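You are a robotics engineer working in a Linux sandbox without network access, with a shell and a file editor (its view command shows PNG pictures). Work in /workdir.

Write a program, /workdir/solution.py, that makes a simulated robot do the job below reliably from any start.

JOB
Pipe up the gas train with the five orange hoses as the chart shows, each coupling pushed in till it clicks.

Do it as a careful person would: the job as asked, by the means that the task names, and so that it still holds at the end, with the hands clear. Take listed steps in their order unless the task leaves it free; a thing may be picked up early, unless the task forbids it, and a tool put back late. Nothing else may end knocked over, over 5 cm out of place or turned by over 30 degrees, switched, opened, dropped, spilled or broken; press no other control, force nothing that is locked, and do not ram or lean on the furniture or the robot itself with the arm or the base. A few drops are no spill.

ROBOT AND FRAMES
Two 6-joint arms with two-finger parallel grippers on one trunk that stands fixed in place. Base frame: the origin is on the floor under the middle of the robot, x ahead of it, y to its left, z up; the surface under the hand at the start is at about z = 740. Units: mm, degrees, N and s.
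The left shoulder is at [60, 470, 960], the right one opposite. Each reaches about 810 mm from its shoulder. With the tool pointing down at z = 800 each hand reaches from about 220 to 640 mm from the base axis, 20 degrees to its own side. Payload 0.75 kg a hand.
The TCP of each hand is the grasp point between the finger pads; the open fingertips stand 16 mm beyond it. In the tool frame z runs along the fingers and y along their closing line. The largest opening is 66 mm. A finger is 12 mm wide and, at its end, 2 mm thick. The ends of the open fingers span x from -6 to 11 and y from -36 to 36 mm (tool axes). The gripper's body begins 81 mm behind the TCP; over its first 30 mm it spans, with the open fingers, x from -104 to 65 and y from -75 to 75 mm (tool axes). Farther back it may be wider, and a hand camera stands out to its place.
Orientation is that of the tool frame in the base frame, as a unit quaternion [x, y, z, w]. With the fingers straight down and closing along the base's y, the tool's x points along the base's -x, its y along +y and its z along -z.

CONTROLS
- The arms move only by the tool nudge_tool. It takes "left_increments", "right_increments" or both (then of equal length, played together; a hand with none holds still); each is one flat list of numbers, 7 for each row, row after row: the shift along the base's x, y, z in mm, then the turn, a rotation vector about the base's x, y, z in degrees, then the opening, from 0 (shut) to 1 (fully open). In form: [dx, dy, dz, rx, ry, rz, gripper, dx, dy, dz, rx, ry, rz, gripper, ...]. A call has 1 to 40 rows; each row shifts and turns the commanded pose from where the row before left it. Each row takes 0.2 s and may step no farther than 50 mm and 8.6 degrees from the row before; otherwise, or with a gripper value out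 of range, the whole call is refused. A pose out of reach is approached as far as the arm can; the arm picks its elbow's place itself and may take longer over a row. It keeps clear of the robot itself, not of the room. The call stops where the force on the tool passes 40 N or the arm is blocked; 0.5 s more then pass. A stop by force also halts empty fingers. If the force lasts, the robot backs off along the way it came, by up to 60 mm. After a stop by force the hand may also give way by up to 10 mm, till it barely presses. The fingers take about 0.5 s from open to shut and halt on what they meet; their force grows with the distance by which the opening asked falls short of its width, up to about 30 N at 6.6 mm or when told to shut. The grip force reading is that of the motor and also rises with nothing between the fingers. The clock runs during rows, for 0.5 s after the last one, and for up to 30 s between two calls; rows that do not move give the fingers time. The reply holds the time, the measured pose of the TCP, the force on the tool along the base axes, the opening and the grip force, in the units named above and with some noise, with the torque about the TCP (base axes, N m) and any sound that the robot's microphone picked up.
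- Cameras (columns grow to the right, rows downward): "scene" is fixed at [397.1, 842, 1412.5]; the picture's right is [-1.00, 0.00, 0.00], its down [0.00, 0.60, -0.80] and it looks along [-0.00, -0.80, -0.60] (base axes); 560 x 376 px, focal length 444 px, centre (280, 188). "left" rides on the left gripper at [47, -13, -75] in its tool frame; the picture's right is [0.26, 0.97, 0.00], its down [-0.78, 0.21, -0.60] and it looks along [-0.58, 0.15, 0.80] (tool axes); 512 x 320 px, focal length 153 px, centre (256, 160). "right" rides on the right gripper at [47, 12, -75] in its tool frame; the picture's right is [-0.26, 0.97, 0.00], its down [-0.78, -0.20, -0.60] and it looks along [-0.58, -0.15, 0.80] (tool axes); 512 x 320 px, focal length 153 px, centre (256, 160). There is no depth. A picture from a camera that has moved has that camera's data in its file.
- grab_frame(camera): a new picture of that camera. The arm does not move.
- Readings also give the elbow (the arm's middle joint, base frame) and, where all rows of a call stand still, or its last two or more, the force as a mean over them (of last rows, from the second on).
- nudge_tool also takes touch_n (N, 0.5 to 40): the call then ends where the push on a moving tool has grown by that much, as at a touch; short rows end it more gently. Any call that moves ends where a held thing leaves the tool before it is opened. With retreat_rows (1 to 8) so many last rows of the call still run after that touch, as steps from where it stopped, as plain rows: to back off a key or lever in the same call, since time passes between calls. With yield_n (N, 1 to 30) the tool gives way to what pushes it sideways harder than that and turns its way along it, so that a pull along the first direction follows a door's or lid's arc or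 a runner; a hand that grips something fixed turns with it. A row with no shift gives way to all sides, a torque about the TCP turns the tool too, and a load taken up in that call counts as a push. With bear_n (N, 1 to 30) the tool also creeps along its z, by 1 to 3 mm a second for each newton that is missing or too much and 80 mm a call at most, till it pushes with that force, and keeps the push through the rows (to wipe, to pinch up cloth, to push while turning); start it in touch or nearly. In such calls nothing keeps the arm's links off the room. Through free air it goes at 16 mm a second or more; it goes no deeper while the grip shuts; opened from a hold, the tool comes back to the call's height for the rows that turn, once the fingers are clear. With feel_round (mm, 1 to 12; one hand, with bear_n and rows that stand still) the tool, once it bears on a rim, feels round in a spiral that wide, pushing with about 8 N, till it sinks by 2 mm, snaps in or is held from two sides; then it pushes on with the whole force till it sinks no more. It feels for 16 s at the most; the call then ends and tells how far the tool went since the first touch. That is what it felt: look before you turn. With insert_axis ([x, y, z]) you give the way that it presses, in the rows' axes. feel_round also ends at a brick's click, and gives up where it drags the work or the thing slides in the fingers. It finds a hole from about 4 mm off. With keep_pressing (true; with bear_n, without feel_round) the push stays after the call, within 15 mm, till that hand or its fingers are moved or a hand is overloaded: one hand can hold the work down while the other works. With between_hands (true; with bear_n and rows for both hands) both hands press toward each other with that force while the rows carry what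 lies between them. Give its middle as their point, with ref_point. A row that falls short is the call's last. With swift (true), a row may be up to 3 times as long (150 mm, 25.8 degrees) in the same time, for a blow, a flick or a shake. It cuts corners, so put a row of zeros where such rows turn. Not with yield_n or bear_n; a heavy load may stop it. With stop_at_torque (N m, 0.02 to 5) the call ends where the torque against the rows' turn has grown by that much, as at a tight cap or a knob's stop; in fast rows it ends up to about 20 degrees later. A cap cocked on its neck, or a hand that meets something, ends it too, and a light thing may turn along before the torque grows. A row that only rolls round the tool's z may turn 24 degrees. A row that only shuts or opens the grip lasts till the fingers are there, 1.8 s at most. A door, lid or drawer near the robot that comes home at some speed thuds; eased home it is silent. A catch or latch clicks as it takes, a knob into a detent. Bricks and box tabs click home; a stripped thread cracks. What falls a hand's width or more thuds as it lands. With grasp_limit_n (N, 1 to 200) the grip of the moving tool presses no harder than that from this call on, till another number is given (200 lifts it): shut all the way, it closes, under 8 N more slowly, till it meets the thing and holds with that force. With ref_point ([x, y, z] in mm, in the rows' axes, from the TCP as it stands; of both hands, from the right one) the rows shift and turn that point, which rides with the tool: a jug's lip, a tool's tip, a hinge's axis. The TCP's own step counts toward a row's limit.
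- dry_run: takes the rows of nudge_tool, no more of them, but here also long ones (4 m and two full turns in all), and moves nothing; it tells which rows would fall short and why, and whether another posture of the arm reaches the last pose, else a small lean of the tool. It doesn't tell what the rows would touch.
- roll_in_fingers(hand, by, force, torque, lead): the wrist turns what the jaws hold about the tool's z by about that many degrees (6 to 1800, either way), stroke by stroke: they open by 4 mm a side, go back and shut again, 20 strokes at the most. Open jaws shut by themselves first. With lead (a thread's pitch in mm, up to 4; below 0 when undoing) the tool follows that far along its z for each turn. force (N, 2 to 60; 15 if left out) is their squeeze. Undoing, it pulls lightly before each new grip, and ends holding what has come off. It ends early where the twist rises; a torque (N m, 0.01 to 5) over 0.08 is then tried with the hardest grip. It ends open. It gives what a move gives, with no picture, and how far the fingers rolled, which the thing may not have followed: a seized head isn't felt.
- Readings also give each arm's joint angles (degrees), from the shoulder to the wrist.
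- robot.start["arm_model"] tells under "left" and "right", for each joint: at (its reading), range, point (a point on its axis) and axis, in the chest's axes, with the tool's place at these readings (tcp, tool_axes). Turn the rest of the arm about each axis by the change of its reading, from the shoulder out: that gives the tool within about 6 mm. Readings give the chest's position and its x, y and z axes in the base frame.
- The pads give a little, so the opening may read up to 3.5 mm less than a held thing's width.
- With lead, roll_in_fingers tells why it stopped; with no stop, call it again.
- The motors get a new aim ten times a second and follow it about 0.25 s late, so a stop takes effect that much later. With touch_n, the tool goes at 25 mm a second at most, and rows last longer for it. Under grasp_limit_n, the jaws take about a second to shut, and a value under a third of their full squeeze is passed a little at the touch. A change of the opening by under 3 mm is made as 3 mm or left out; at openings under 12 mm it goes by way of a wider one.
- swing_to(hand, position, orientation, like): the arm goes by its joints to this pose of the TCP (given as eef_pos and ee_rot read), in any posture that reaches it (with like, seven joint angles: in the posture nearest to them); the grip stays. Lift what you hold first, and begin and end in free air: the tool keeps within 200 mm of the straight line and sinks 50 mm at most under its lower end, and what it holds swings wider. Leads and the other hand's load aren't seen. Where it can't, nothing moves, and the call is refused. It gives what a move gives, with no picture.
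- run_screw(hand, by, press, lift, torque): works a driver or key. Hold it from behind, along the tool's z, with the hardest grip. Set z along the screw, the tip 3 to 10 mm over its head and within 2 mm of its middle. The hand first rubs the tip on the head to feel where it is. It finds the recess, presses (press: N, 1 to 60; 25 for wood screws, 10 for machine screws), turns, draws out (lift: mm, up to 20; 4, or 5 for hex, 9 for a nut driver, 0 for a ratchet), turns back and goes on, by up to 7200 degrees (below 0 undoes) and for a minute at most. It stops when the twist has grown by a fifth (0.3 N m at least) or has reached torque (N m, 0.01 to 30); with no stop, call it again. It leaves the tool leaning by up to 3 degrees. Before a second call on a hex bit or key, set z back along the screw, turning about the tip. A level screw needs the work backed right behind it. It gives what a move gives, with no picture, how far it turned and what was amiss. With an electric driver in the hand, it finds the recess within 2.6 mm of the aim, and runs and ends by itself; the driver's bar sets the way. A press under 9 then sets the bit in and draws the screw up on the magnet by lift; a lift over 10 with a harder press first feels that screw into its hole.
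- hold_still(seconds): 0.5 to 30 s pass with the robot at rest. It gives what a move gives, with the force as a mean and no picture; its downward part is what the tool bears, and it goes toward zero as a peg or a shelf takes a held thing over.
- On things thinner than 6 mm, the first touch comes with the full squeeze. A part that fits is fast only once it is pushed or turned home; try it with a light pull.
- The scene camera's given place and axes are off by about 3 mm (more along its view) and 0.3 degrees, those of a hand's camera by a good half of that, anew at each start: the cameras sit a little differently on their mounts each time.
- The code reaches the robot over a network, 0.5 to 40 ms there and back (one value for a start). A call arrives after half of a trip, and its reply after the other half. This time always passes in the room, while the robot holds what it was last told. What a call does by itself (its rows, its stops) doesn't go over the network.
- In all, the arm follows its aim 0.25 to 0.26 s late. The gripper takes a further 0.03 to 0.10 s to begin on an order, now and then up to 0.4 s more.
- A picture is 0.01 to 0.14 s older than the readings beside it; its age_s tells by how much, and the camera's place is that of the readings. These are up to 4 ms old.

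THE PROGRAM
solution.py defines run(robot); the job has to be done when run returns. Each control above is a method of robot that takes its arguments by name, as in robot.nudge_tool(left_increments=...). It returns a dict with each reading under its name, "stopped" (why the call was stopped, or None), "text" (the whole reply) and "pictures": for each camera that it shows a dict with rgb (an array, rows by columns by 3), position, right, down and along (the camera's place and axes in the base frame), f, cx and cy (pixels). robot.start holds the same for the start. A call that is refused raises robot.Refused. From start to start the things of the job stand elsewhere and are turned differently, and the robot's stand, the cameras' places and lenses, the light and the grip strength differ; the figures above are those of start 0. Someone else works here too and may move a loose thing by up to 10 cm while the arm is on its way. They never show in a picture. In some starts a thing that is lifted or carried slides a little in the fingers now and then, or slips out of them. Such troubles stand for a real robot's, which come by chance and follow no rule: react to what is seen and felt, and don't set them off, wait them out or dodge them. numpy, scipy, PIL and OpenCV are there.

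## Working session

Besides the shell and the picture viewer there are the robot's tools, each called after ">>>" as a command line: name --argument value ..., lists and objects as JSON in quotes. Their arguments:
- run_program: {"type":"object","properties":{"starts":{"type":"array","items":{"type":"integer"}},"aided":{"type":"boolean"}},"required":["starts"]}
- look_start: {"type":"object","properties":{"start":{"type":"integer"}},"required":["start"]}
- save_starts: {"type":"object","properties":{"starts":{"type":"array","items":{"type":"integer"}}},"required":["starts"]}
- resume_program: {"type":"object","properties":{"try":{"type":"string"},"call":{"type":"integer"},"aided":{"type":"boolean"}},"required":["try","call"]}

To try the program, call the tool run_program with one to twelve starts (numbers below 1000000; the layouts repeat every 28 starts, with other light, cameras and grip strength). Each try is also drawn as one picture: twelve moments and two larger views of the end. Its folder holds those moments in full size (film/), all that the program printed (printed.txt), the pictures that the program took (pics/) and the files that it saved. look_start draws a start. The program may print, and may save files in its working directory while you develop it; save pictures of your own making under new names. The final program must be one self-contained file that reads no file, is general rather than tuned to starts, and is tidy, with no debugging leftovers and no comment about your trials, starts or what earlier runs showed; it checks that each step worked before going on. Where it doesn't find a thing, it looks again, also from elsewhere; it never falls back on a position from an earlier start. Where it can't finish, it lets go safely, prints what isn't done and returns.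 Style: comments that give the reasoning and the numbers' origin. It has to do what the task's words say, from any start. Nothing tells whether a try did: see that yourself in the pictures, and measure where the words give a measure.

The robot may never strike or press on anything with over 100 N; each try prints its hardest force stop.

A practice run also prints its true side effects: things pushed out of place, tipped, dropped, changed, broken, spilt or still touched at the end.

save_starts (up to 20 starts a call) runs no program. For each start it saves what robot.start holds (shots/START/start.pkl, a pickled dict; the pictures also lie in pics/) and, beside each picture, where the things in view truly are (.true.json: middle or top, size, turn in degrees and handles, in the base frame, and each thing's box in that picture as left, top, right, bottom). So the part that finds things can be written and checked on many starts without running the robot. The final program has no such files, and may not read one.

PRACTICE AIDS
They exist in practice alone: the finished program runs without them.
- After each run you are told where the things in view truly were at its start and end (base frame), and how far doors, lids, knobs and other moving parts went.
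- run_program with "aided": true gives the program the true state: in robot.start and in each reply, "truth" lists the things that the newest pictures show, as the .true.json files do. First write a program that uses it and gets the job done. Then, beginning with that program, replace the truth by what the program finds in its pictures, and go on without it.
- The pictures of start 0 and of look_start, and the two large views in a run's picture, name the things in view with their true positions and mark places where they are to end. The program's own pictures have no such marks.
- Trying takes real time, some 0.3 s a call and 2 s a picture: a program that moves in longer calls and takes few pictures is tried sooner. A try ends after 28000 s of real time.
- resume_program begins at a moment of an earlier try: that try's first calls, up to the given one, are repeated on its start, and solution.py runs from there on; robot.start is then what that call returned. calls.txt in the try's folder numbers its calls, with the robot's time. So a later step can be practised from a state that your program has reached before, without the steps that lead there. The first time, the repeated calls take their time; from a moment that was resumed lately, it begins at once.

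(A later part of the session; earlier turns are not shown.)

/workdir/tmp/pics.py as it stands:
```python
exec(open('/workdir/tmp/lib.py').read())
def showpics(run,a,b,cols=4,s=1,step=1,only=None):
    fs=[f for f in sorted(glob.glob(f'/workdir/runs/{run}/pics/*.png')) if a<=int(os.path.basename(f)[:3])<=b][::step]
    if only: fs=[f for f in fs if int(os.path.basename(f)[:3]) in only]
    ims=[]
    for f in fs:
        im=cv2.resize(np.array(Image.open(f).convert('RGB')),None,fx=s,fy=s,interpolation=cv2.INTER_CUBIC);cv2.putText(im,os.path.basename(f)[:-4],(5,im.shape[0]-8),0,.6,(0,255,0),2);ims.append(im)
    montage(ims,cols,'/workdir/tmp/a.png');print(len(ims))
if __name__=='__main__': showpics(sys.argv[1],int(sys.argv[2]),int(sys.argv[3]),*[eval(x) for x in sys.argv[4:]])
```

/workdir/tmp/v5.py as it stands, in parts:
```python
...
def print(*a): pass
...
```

>>> run_program --starts '[59986,57996,69964,64975]' --aided true

```text
start 59986: the program ran to its end; ended at 728 s after 537 calls; force stops 0; side effects: none; picture: runs/038_start59986/film.png
truly, at the start (base frame, mm): gas hose middle [251.0, 101.0, 744.0]; hose coupling middle [278.0, 281.0, 747.0], turned -9.0 degrees; hose coupling middle [221.0, -78.0, 747.0], turned 171.0 degrees; gas hose middle [374.0, 5.0, 745.0]; hose coupling middle [356.0, 186.0, 747.0], turned 4.0 degrees; hose coupling middle [397.0, -175.0, 751.0], turned -171.0 degrees; gas hose middle [411.0, 30.0, 751.0]; hose coupling middle [438.0, 209.0, 748.0], turned -14.0 degrees; hose coupling middle [372.0, -146.0, 748.0], turned 176.0 degrees; gas hose middle [387.0, -135.0, 747.0]; hose coupling middle [429.0, 41.0, 748.0], turned -16.0 degrees; hose coupling middle [339.0, -310.0, 747.0], turned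 163.0 degrees; gas hose middle [408.0, 73.0, 746.0]; hose coupling middle [391.0, 252.0, 748.0], turned 9.0 degrees; hose coupling middle [407.0, -108.0, 748.0], turned -179.0 degrees; hose chart middle [678.0, -73.0, 913.0], turned -99.0 degrees
truly, at the end (base frame, mm): gas hose middle [515.0, 122.0, 967.0]; hose coupling middle [505.0, 205.0, 877.0], turned 51.0 degrees; hose coupling middle [505.0, 46.0, 877.0], turned 14.0 degrees; gas hose middle [510.0, -166.0, 964.0]; hose coupling middle [505.0, -70.0, 877.0], turned 50.0 degrees; hose coupling middle [505.0, -256.0, 877.0], turned 48.0 degrees; gas hose middle [508.0, 71.0, 963.0]; hose coupling middle [505.0, 161.0, 877.0], turned 12.0 degrees; hose coupling middle [505.0, -26.0, 877.0], turned -160.0 degrees; gas hose middle [491.0, -222.0, 968.0]; hose coupling middle [504.0, -299.0, 877.0], turned 113.0 degrees; hose coupling middle [505.0, -163.0, 877.0], turned 134.0 degrees; gas hose middle [500.0, 195.0, 960.0]; hose coupling middle [505.0, 297.0, 877.0], turned -119.0 degrees; hose coupling middle [504.0, 90.0, 877.0], turned -178.0 degrees; yellow tray middle [350.0, -555.0, 757.0], turned -90.0 degrees
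real 1124 s, 537 calls

start 57996: the program ran to its end; ended at 840 s after 600 calls; force stops 1, the hardest at 51 N; side effects: none; picture: runs/038_start57996/film.png
truly, at the start (base frame, mm): gas hose middle [320.0, -60.0, 744.0]; hose coupling middle [334.0, 121.0, 747.0], turned -4.0 degrees; hose coupling middle [302.0, -241.0, 747.0], turned 174.0 degrees; gas hose middle [385.0, -101.0, 748.0]; hose coupling middle [481.0, 52.0, 755.0], turned -36.0 degrees; hose coupling middle [311.0, -265.0, 747.0], turned 164.0 degrees; gas hose middle [490.0, -9.0, 755.0]; hose coupling middle [363.0, 120.0, 747.0], turned 43.0 degrees; hose coupling middle [617.0, -136.0, 751.0], turned -134.0 degrees; gas hose middle [359.0, -203.0, 748.0]; hose coupling middle [273.0, -44.0, 748.0], turned 30.0 degrees; hose coupling middle [434.0, -368.0, 747.0], turned -156.0 degrees; gas hose middle [462.0, 79.0, 744.0]; hose coupling middle [483.0, 260.0, 747.0], turned -7.0 degrees; hose coupling middle [439.0, -101.0, 747.0], turned 173.0 degrees; hose chart middle [780.0, 22.0, 913.0], turned -82.0 degrees
truly, at the end (base frame, mm): gas hose middle [559.0, 95.0, 960.0]; hose coupling middle [555.0, 197.0, 877.0], turned 131.0 degrees; hose coupling middle [555.0, -10.0, 877.0], turned 130.0 degrees; gas hose middle [557.0, -330.0, 971.0]; hose coupling middle [555.0, -263.0, 877.0], turned 58.0 degrees; hose coupling middle [555.0, -400.0, 877.0], turned 146.0 degrees; gas hose middle [552.0, -35.0, 964.0]; hose coupling middle [555.0, 60.0, 877.0], turned 131.0 degrees; hose coupling middle [554.0, -126.0, 877.0], turned -6.0 degrees; gas hose middle [557.0, -265.0, 965.0]; hose coupling middle [555.0, -170.0, 877.0], turned -1.0 degrees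; hose coupling middle [555.0, -356.0, 877.0], turned 100.0 degrees; gas hose middle [559.0, 26.0, 969.0]; hose coupling middle [555.0, 104.0, 877.0], turned 88.0 degrees; hose coupling middle [555.0, -54.0, 877.0], turned 130.0 degrees; sealing ring middle [335.0, 470.0, 746.0], turned -90.0 degrees
real 1149 s, 600 calls

start 69964: the program ran to its end; ended at 761 s after 562 calls; force stops 0; side effects: none; picture: runs/038_start69964/film.png
truly, at the start (base frame, mm): gas hose middle [296.0, 197.0, 744.0]; hose coupling middle [303.0, 378.0, 747.0], turned -2.0 degrees; hose coupling middle [287.0, 16.0, 747.0], turned 178.0 degrees; gas hose middle [350.0, -87.0, 750.0]; hose coupling middle [275.0, 79.0, 752.0], turned 25.0 degrees; hose coupling middle [421.0, -254.0, 748.0], turned -157.0 degrees; gas hose middle [486.0, 29.0, 744.0]; hose coupling middle [475.0, 210.0, 747.0], turned 3.0 degrees; hose coupling middle [493.0, -152.0, 747.0], turned -178.0 degrees; gas hose middle [382.0, -152.0, 744.0]; hose coupling middle [393.0, 29.0, 747.0], turned -2.0 degrees; hose coupling middle [363.0, -333.0, 747.0], turned 175.0 degrees; gas hose middle [348.0, 52.0, 744.0]; hose coupling middle [408.0, 224.0, 747.0], turned -18.0 degrees; hose coupling middle [286.0, -118.0, 747.0], turned 163.0 degrees; hose chart middle [745.0, 37.0, 913.0], turned -86.0 degrees
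truly, at the end (base frame, mm): gas hose middle [551.0, 198.0, 960.0]; hose coupling middle [555.0, 90.0, 877.0], turned 147.0 degrees; hose coupling middle [555.0, 297.0, 877.0], turned 135.0 degrees; gas hose middle [545.0, -229.0, 969.0]; hose coupling middle [555.0, -299.0, 877.0], turned -128.0 degrees; hose coupling middle [556.0, -162.0, 877.0], turned 13.0 degrees; gas hose middle [550.0, 124.0, 968.0]; hose coupling middle [555.0, 205.0, 877.0], turned 21.0 degrees; hose coupling middle [556.0, 46.0, 877.0], turned 80.0 degrees; gas hose middle [556.0, -161.0, 965.0]; hose coupling middle [555.0, -70.0, 877.0], turned -177.0 degrees; hose coupling middle [555.0, -255.0, 878.0], turned 130.0 degrees; gas hose middle [558.0, 70.0, 965.0]; hose coupling middle [555.0, 161.0, 877.0], turned 119.0 degrees; hose coupling middle [555.0, -25.0, 877.0], turned 129.0 degrees; yellow tray middle [400.0, -555.0, 757.0], turned -90.0 degrees
real 1097 s, 562 calls

start 64975: the program ran to its end; ended at 850 s after 599 calls; force stops 0; side effects: none; picture: runs/038_start64975/film.png
truly, at the start (base frame, mm): gas hose middle [316.0, 297.0, 744.0]; hose coupling middle [351.0, 475.0, 747.0], turned -12.0 degrees; hose coupling middle [277.0, 119.0, 747.0], turned 168.0 degrees; gas hose middle [327.0, -68.0, 744.0]; hose coupling middle [319.0, 113.0, 747.0], turned 2.0 degrees; hose coupling middle [332.0, -250.0, 747.0], turned -178.0 degrees; gas hose middle [388.0, 243.0, 744.0]; hose coupling middle [400.0, 424.0, 747.0], turned -4.0 degrees; hose coupling middle [373.0, 62.0, 747.0], turned 176.0 degrees; gas hose middle [460.0, 63.0, 747.0]; hose coupling middle [463.0, 245.0, 748.0], turned 0.0 degrees; hose coupling middle [449.0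, -118.0, 747.0], turned 176.0 degrees; gas hose middle [473.0, 183.0, 744.0]; hose coupling middle [501.0, 362.0, 747.0], turned -9.0 degrees; hose coupling middle [443.0, 3.0, 747.0], turned 171.0 degrees
truly, at the end (base frame, mm): gas hose middle [559.0, 172.0, 968.0]; hose coupling middle [555.0, 255.0, 877.0], turned 21.0 degrees; hose coupling middle [555.0, 96.0, 877.0], turned 46.0 degrees; gas hose middle [543.0, -172.0, 968.0]; hose coupling middle [554.0, -249.0, 877.0], turned 112.0 degrees; hose coupling middle [555.0, -113.0, 877.0], turned 133.0 degrees; gas hose middle [555.0, 242.0, 961.0]; hose coupling middle [555.0, 347.0, 877.0], turned 41.0 degrees; hose coupling middle [555.0, 140.0, 877.0], turned 56.0 degrees; gas hose middle [552.0, 120.0, 965.0]; hose coupling middle [554.0, 211.0, 878.0], turned 128.0 degrees; hose coupling middle [555.0, 25.0, 877.0], turned 129.0 degrees; gas hose middle [546.0, -107.0, 963.0]; hose coupling middle [555.0, -206.0, 877.0], turned 169.0 degrees; hose coupling middle [555.0, -20.0, 877.0], turned 84.0 degrees; yellow tray middle [400.0, -505.0, 757.0], turned -90.0 degrees
real 1184 s, 599 calls
```

```bash
cd /workdir && python - <<'E'
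import glob,os
fs=sorted(glob.glob('runs/037_start59986/pics/*.png'))
T={int(l.split()[0]):float(l.split()[1]) for l in open('runs/037_start59986/calls.txt')}
print(' '.join('%s(%d)'%(os.path.basename(f)[:-4].replace('_left','L').replace('_right','R').replace('_scene','S'),T.get(int(os.path.basename(f)[:3]),0)) for f in fs if int(os.path.basename(f)[:3])>330))
E
sed -n 440,450p runs/037_start59986/calls.txt
```

```text
342L(478) 345L(482) 347L(485) 351R(490) 353R(494) 355R(498) 357R(501) 359R(503) 363R(509) 370R(517) 372R(520) 376R(524) 391R(543) 410R(570) 413R(572) 417R(578) 419R(582) 420S(582) 422R(584) 424R(588) 426R(590) 428R(598) 430R(599) 433R(606) 435R(607) 437R(609) 440R(613) 452R(629) 455R(635) 457R(637) 460L(640) 462L(642) 465L(646) 467L(648) 470R(651) 472R(654) 474R(658) 479R(666) 481R(670) 484L(672) 487L(677) 491L(684) 493L(687) 496L(691) 499L(693) 502L(698) 504L(698) 508L(705) 513L(713) 517L(721) 530L(738) 542L(757) 547L(768) 549L(772) 551L(776) 552S(777) 556L(782) 561R(789) 564L(793) 566L(795) 567S(795) 569L(799) 573L(806) 578R(815) 580R(818) 583L(820) 585L(823) 586S(823) 588L(826) 590L(829) 593R(834) 594S(834) 611L(862) 613L(866) 615L(868) 616S(868) 619R(874) 622L(878) 624L(881) 625S(884) 627L(887) 629L(889) 631L(892) 633L(897) 634S(898) 636L(901) 638L(905) 641R(909) 642S(910) 659L(939) 661L(942) 663L(945) 664S(946) 668L(951) 674R(959) 677L(963) 679L(964) 680S(968) 692L(987) 694L(990) 696L(992) 697S(996) 700R(999) 703L(1001) 705L(1008) 706S(1008) 722L(0) 724L(0) 726L(0) 727S(0) 730R(0) 733L(0) 734S(0) 746L(0) 748L(0) 750L(0) 751S(0) 754R(0) 757L(0) 758S(0) 762L(0) 767L(0)
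440 613.8 s nudge_tool
441 613.8 s grab_frame
442 620.1 s nudge_tool
443 621.3 s swing_to
444 623.3 s nudge_tool
445 623.3 s grab_frame
446 624.6 s nudge_tool
447 624.6 s grab_frame
448 625.7 s nudge_tool
449 626.6 s nudge_tool
450 626.7 s grab_frame
```

```bash
cd /workdir && python tmp/pics.py 037_start59986 405 505 5 0.7 && cp tmp/a.png tmp/b.png && python tmp/pics.py 037_start59986 506 590 5 0.7
```

```text
34
23
```

View /workdir/tmp/b.png

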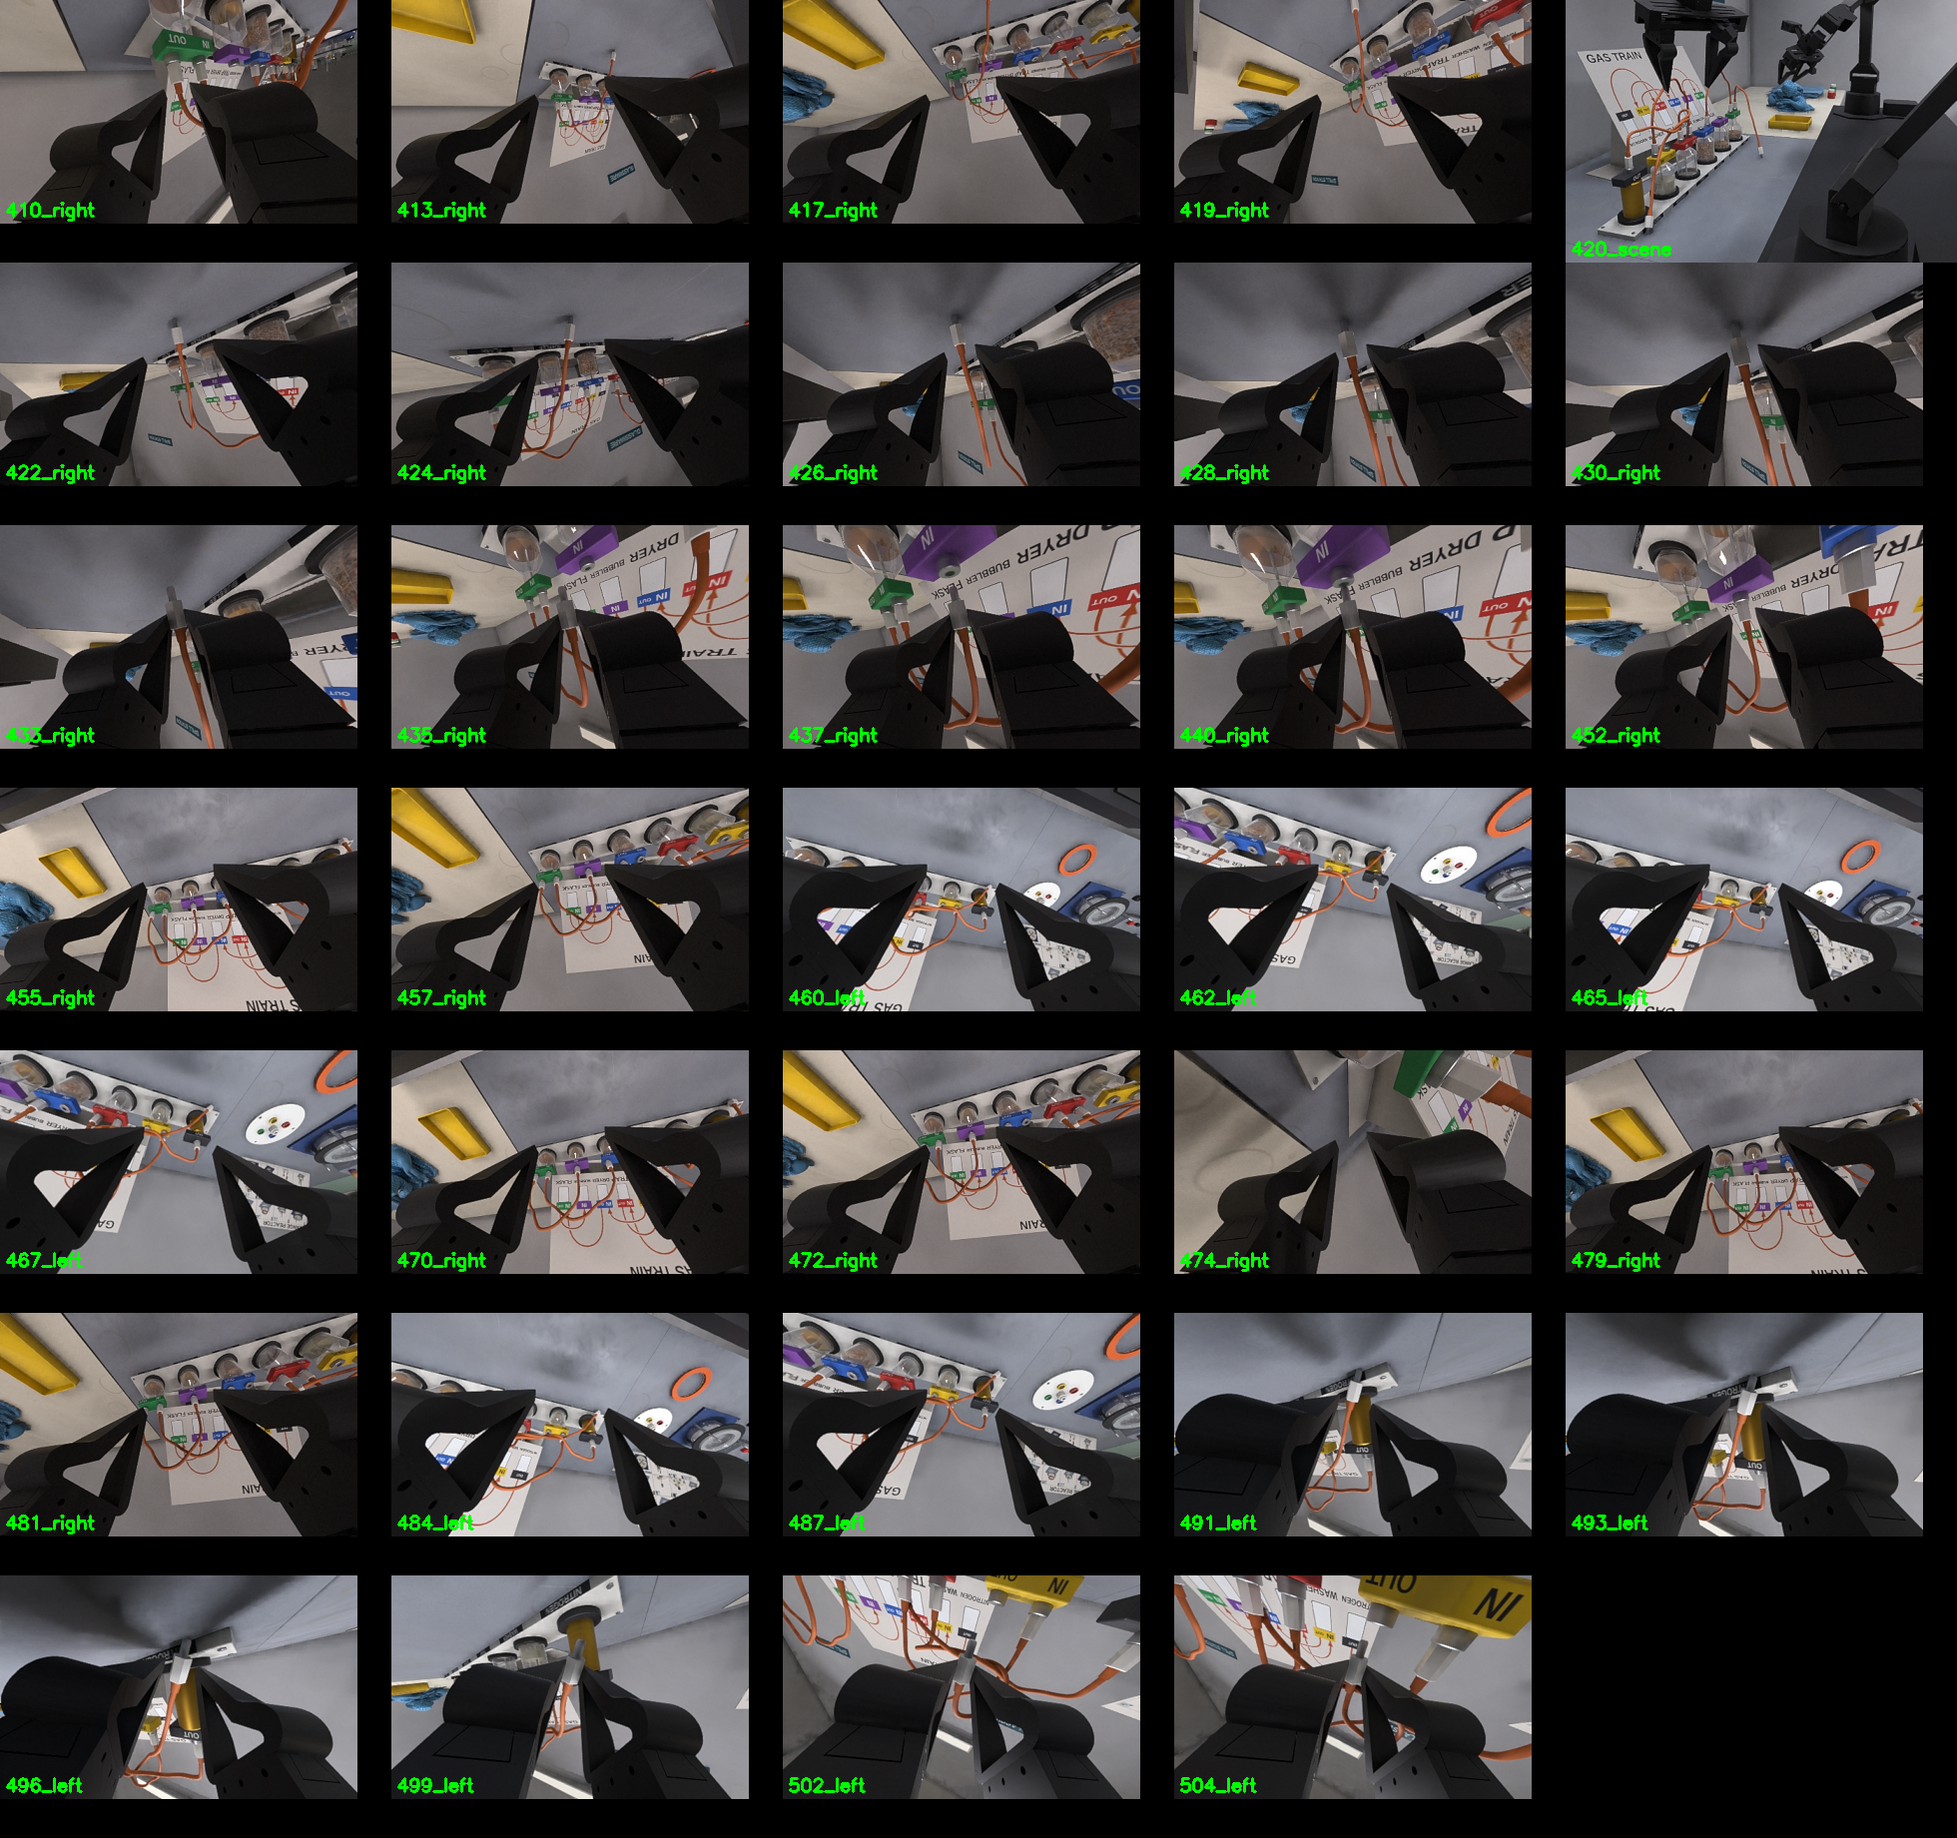

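View /workdir/tmp/a.png

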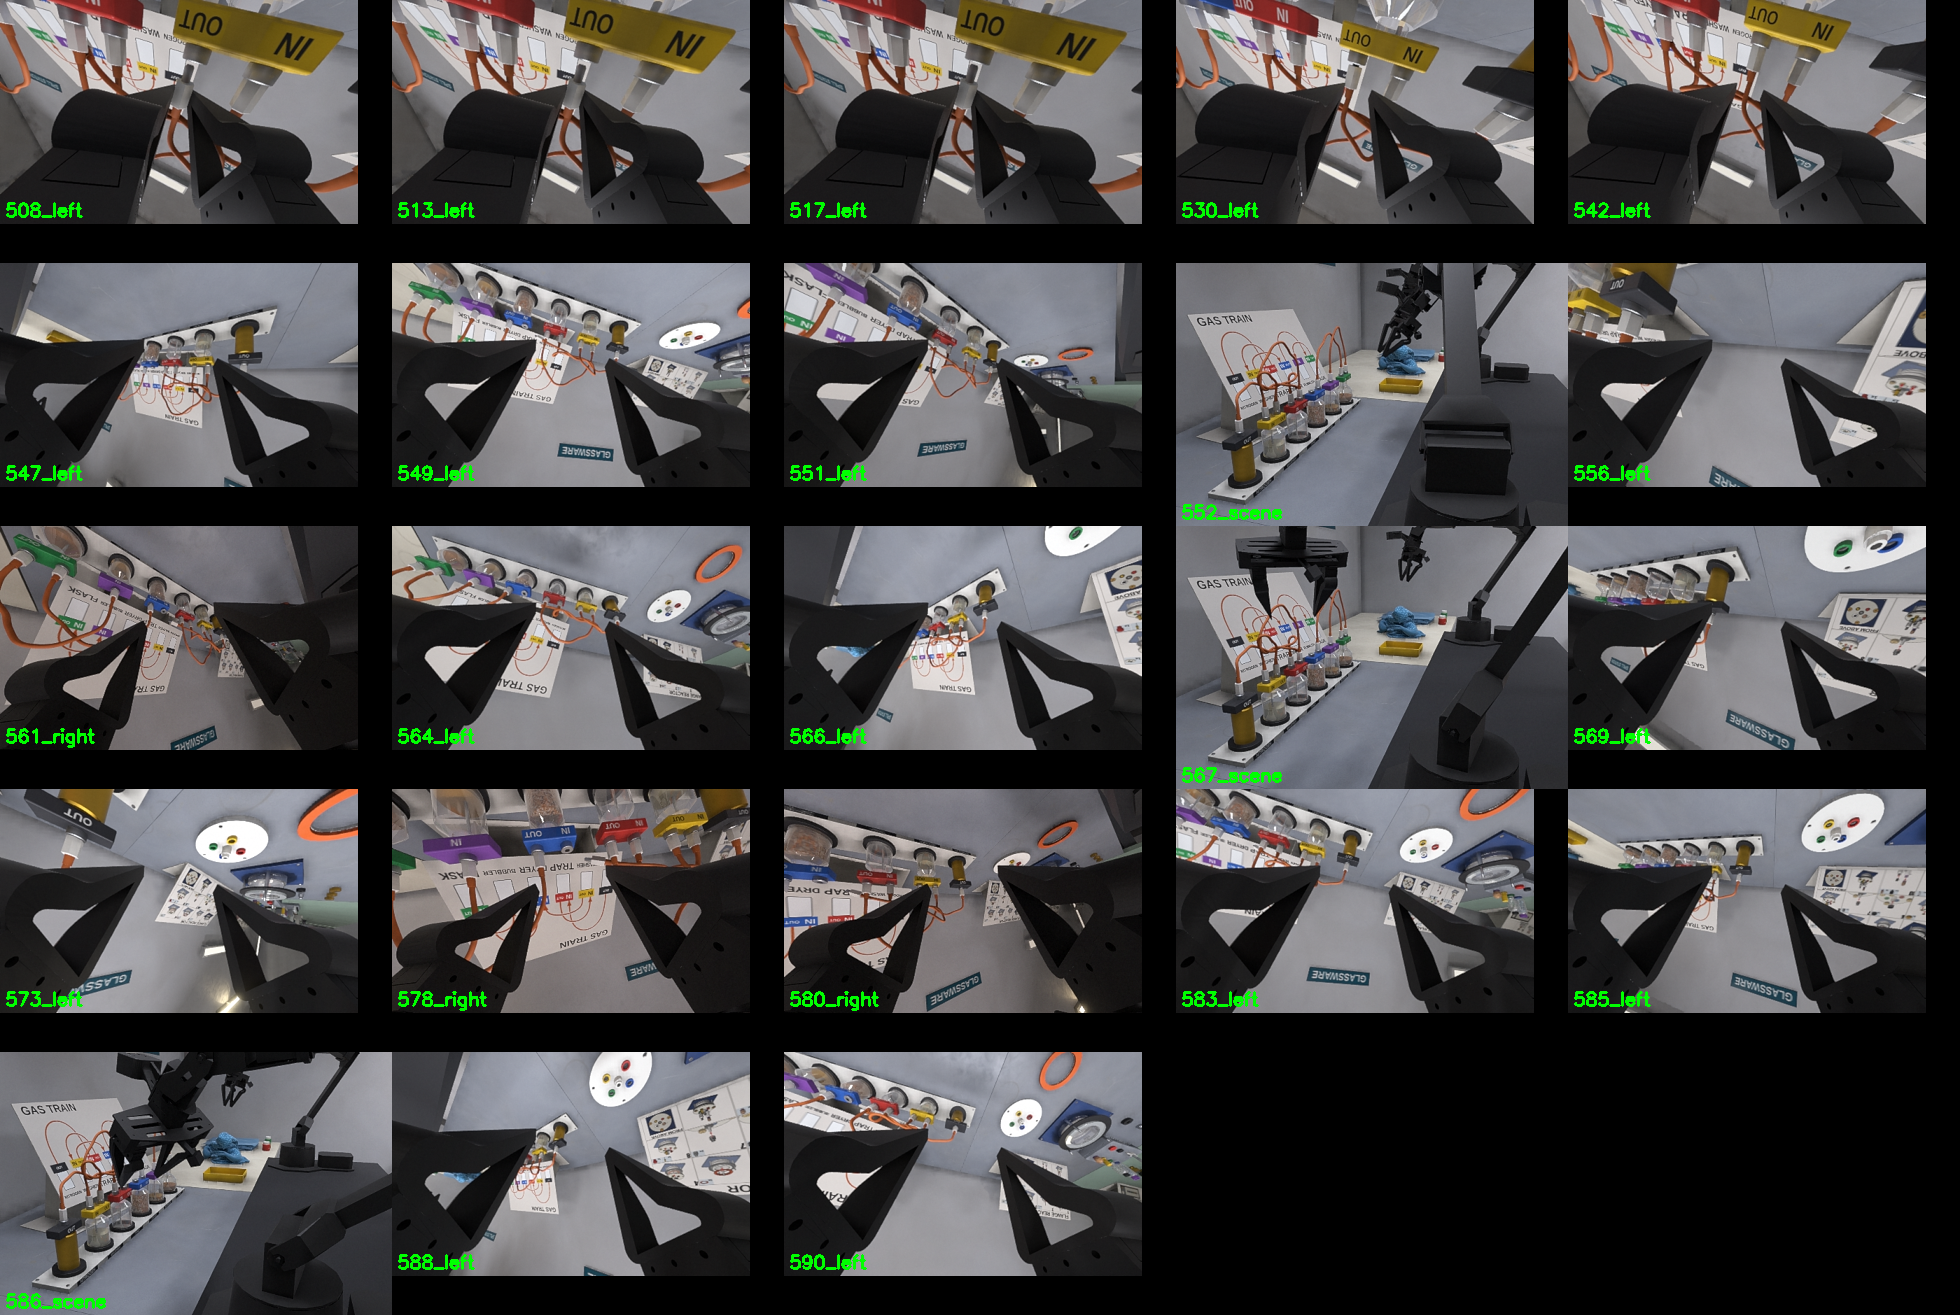

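```bash
cd /workdir && python tmp/pics.py 037_start59986 255 360 5 0.7 && cp tmp/a.png tmp/b.png && python - <<'E'
from PIL import Image
ims=[Image.open('/workdir/runs/037_start59986/film/'+f).convert('RGB') for f in ['00_0s.png','04_257s.png','05_389s.png','06_553s.png']]
print(ims[0].size)
W,H=ims[0].size
M=Image.new('RGB',(W*2,H*2))
for k,i in enumerate(ims): M.paste(i,(k%2*W,k//2*H))
M.resize((int(W*3),int(H*3))).save('/workdir/tmp/a.png')
E
```

```text
31
(640, 400)
```

View /workdir/tmp/b.png

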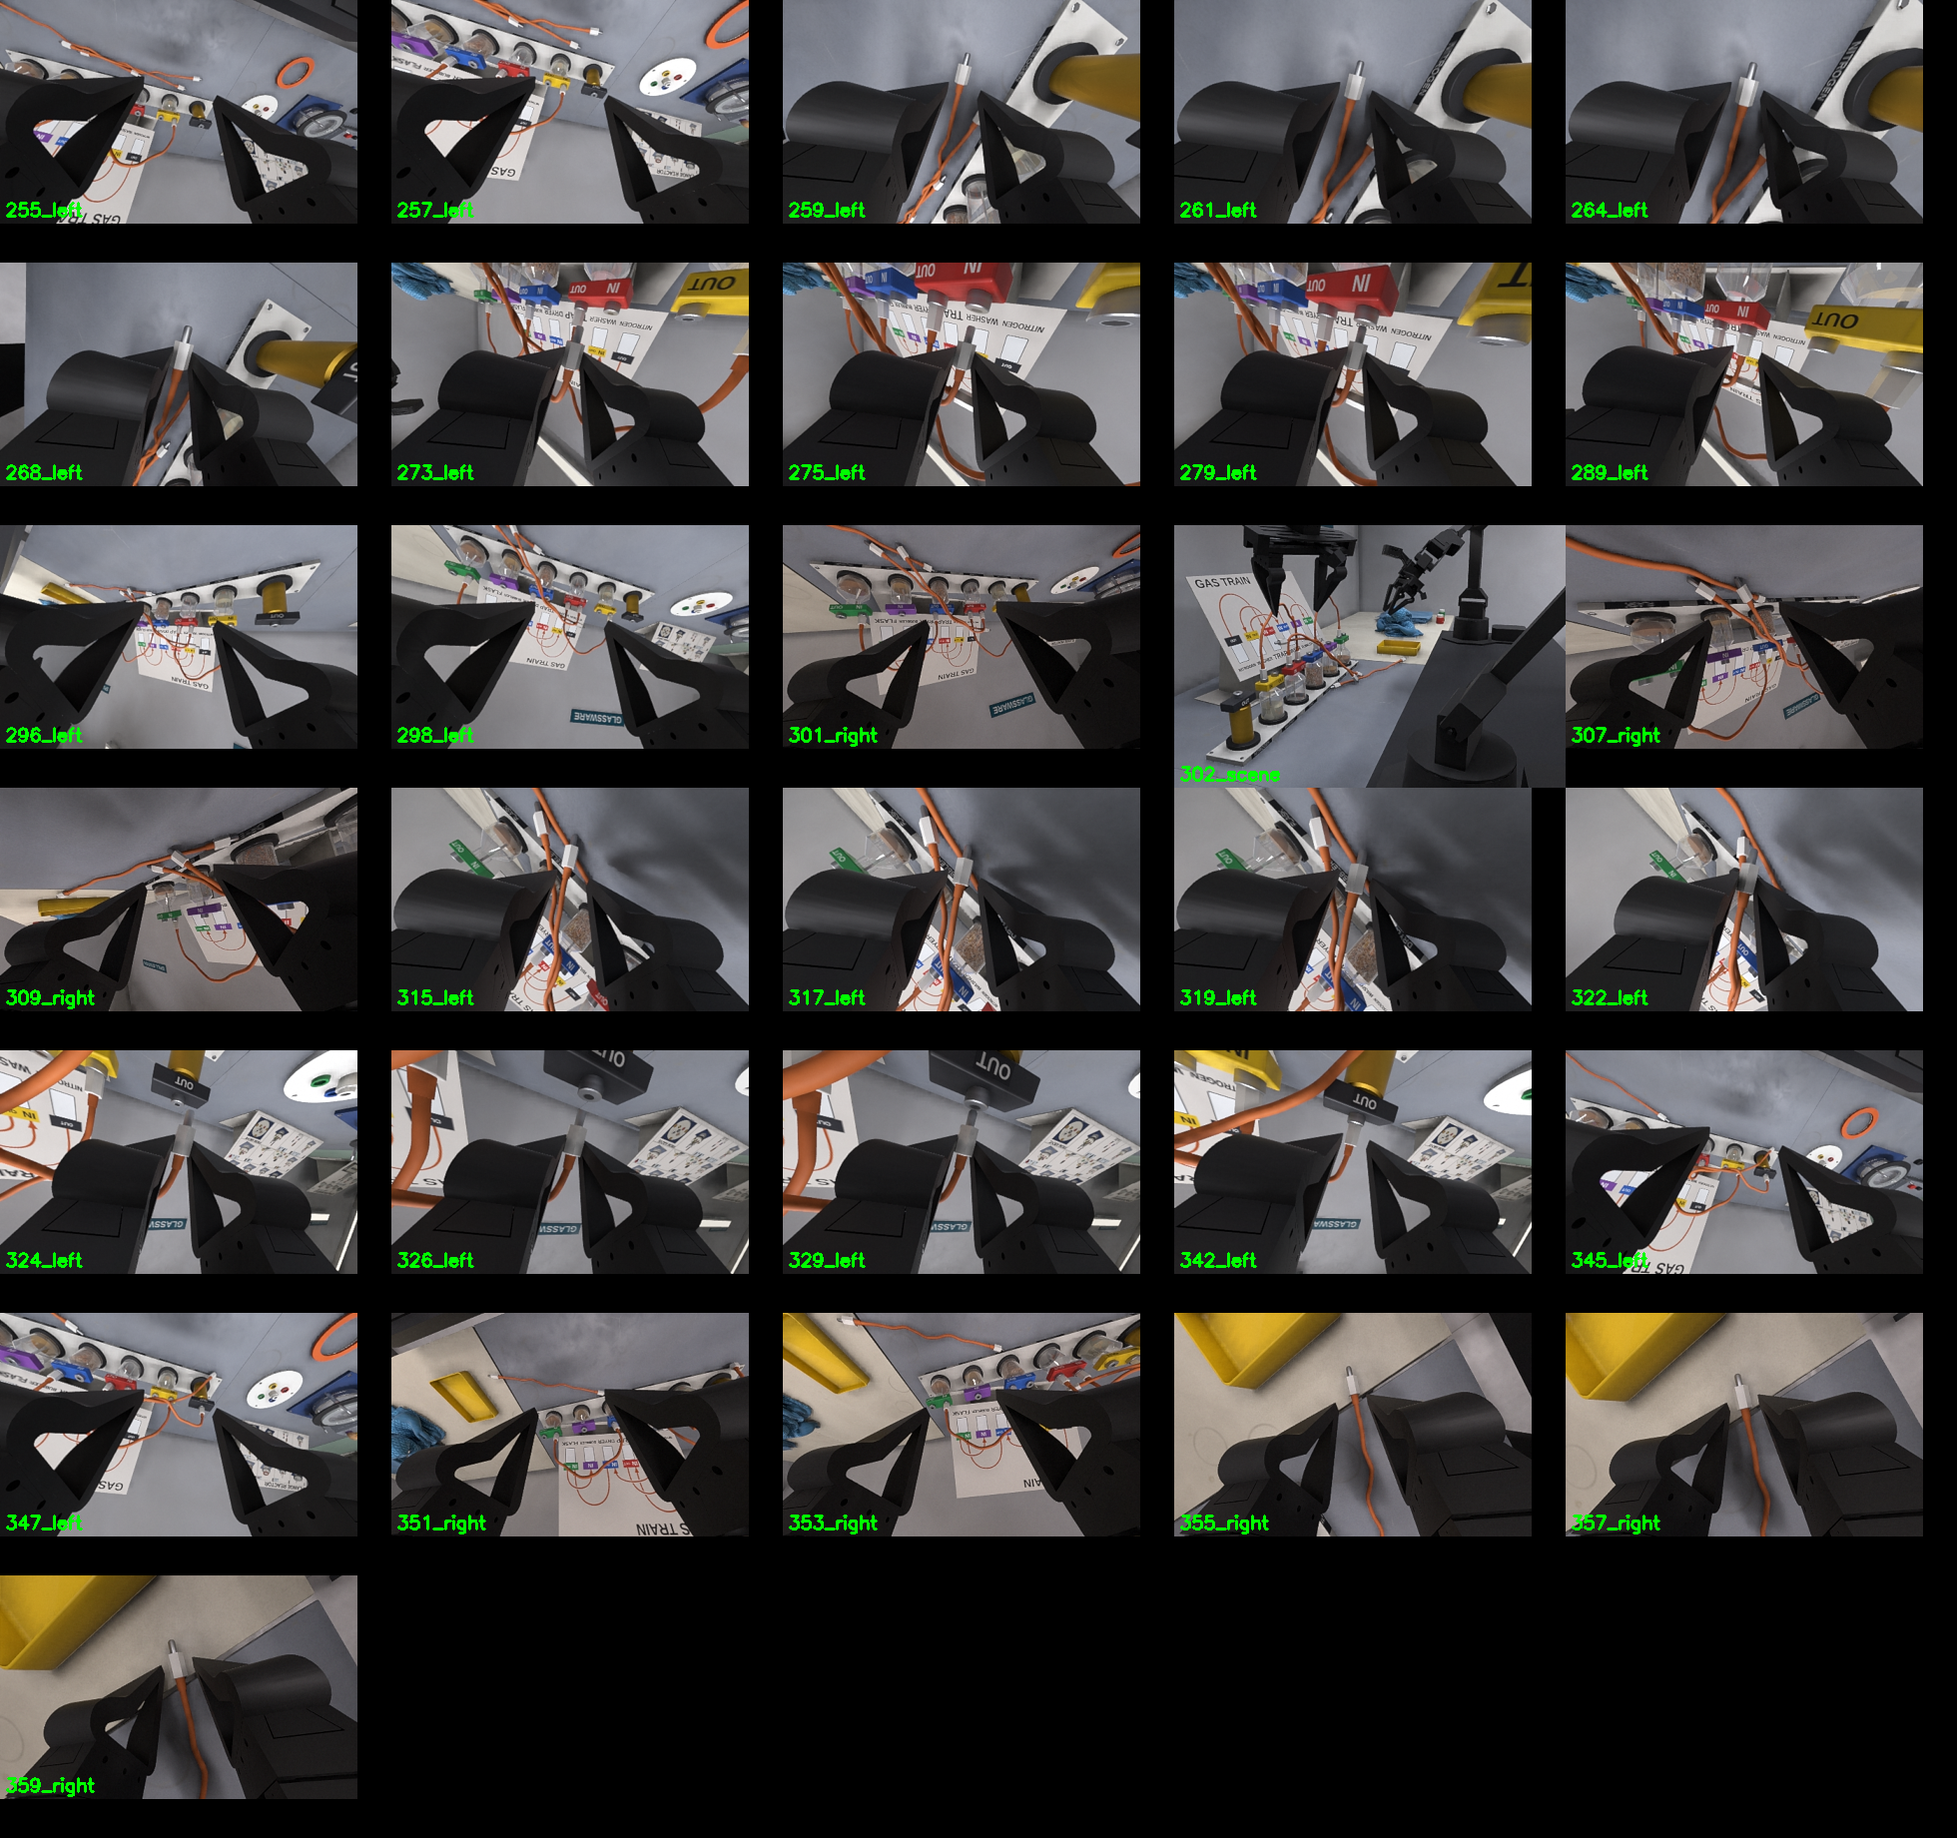

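```bash
cd /workdir && python - <<'E'
import glob,os
for r in ('69964','57996','64975'):
    fs=sorted(glob.glob('runs/037_start%s/pics/*.png'%r))
    print(r,' '.join(os.path.basename(f)[:-4].replace('_left','L').replace('_right','R').replace('_scene','S') for f in fs))
E
```

```text
69964 000L 000R 000S 002L 004R 005S 008L 011L 013L 017R 019R 022R 024R 026R 030L 032L 035L 037L 040L 044L 051L 057L 059L 063L 067L 089L 094L 124L 129L 136L 141L 143L 147R 149R 152R 154R 156R 160R 166R 168R 173R 188R 208R 211R 216R 218R 219S 221R 223R 225R 227R 229R 233R 235R 237R 241R 253R 256R 259R 262L 264L 267L 269L 271L 275L 278L 280L 285L 299L 302L 304L 306L 307S 309L 313L 317L 319L 323L 330L 332L 334L 335S 337L 342L 344L 346L 348L 351L 353L 355L 359L 363L 367L 385L 403L 409L 411L 414R 416R 419L 421L 427L 431L 434L 436L 440L 442L 456L 461L 464R 466R 467S 469R 473R 479R 481R 483R 486R 488R 490R 493R 507R 525R 528R 530R 533L 535L 538R 540R 543R 546R 550R 555R 557R 561R 574R 585R 591R 594L 596L 597S 602L 604L 606L 608L 610L 613L 615L 617L 621L 642L 646L 665L 670L 672L 675R 677R 679R 681R 684R 687R 690R 693R 697R 706R 709R 711R 714L 715S 717L 720R 721S 724L 728L 734L 737R 740L 742L 743S 745L 748R 749S 751R 754L 756L 759R 761R 762S 764R 767L 768S 770L 774L 779L 782R 785L 787L 788S 790L 793R 794S 797L 800R 803L 805L 806S 808L 811R 814L 816L 819R 820S 825L 827L 829L 834R 836R 839L 840S 842L 845R 846S 849L 852R 855L 857L 858S 861R 864L 867R 868S 871L 874R 877L 879L 880S 882L 885R 886S 891L 895L
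57996 000L 000R 000S 002R 004L 005S 008L 011L 013L 017R 022R 024R 029R 032R 035L 038L 042R 044R 050R 056R 065R 072R 074R 079R 084R 088R 093R 117R 122R 146R 150R 155R 184R 198R 203R 206R 208R 209S 211R 216L 222R 224R 226R 229R 232R 234R 238R 250R 254R 256R 259L 261L 264L 266L 268L 281L 283L 286R 288R 291R 293R 295R 299R 302R 304R 309R 321R 325R 327R 329R 330S 332R 337R 341R 343R 345R 348R 351R 353R 357R 370R 373R 375R 378L 380L 382L 385L 387L 391L 396L 398L 402L 424L 430L 432L 435R 436S 438R 440R 446R 448R 450R 453R 455R 457R 462R 480R 497R 502R 504R 508L 510L 513R 515R 518R 520R 524R 529R 532R 536R 547R 553R 555R 559L 560S 565L 567L 572L 574L 576L 579L 581L 583L 585L 598L 601L 603L 606R 608R 610R 612R 615L 617L 620L 622L 625R 627R 630L 635L 637L 640R 642R 645R 647R 650L 652L 654L 656L 659R 661R 663R 665R 668L 670L 672L 674L 678R 680R
64975 000L 000R 000S 002L 004R 005S 008L 011L 013L 017R 020R 022R 024R 027R 030L 033L 037R 039R 042R 046R 053R 055R 060R 074R 081R 083R 087L 088S 090L 096R 103R 106R 109R 112R 115R 117R 122R 138R 160R 163R 165R 169L 171L 174L 176L 178L 182L 189L 191L 194L 208L 214L 217L 219L 220S 222L 224L 226L 228L 230L 234L 236L 238L 240L 243L 258L 261L 263L 266R 268R 272L 274L 277L 281L 285L 287L 289L 303L 324L 327L 330R 332R 333S 338R 340R 344R 346R 348R 351R 354R 356R 358R 370R 381R 384R 386R 390L 392L 394L 396L 399L 403L 407L 409L 413L 427L 442L 446L 448L 450L 451S 456L 458L 460L 462L 464L 467L 469L 471L 475L 490L 511L 516L 518L 521R 523R 529L 536L 538L 541R 543R 545R 547R 550L 552L 555L 560L 562L 565R 567R 569R 571R 574L 576L 578L 580L 582L 585L 589L 591L 594L 605L 609R 612L 615L 616S 618L 623L 628L 630L 632L 634L 635S 641R 646L 648L 651R 652S 655L 659L 666L 669R 672L 674L 675S 680L 683L 685L 688R 691L 693L 694S 696L 700L 706L 709R 712L 714L 715S 717L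 721L 726L 728L 730L 732L 733S 735L 737L 740R 741S 746L 750L 752L 754L 756L 759L 764L 766L 770L 783L 786L 788L 790L 792L 799R
```

```bash
cd /workdir && python tmp/pics.py 037_start69964 675 770 5 0.7
```

```text
37
```

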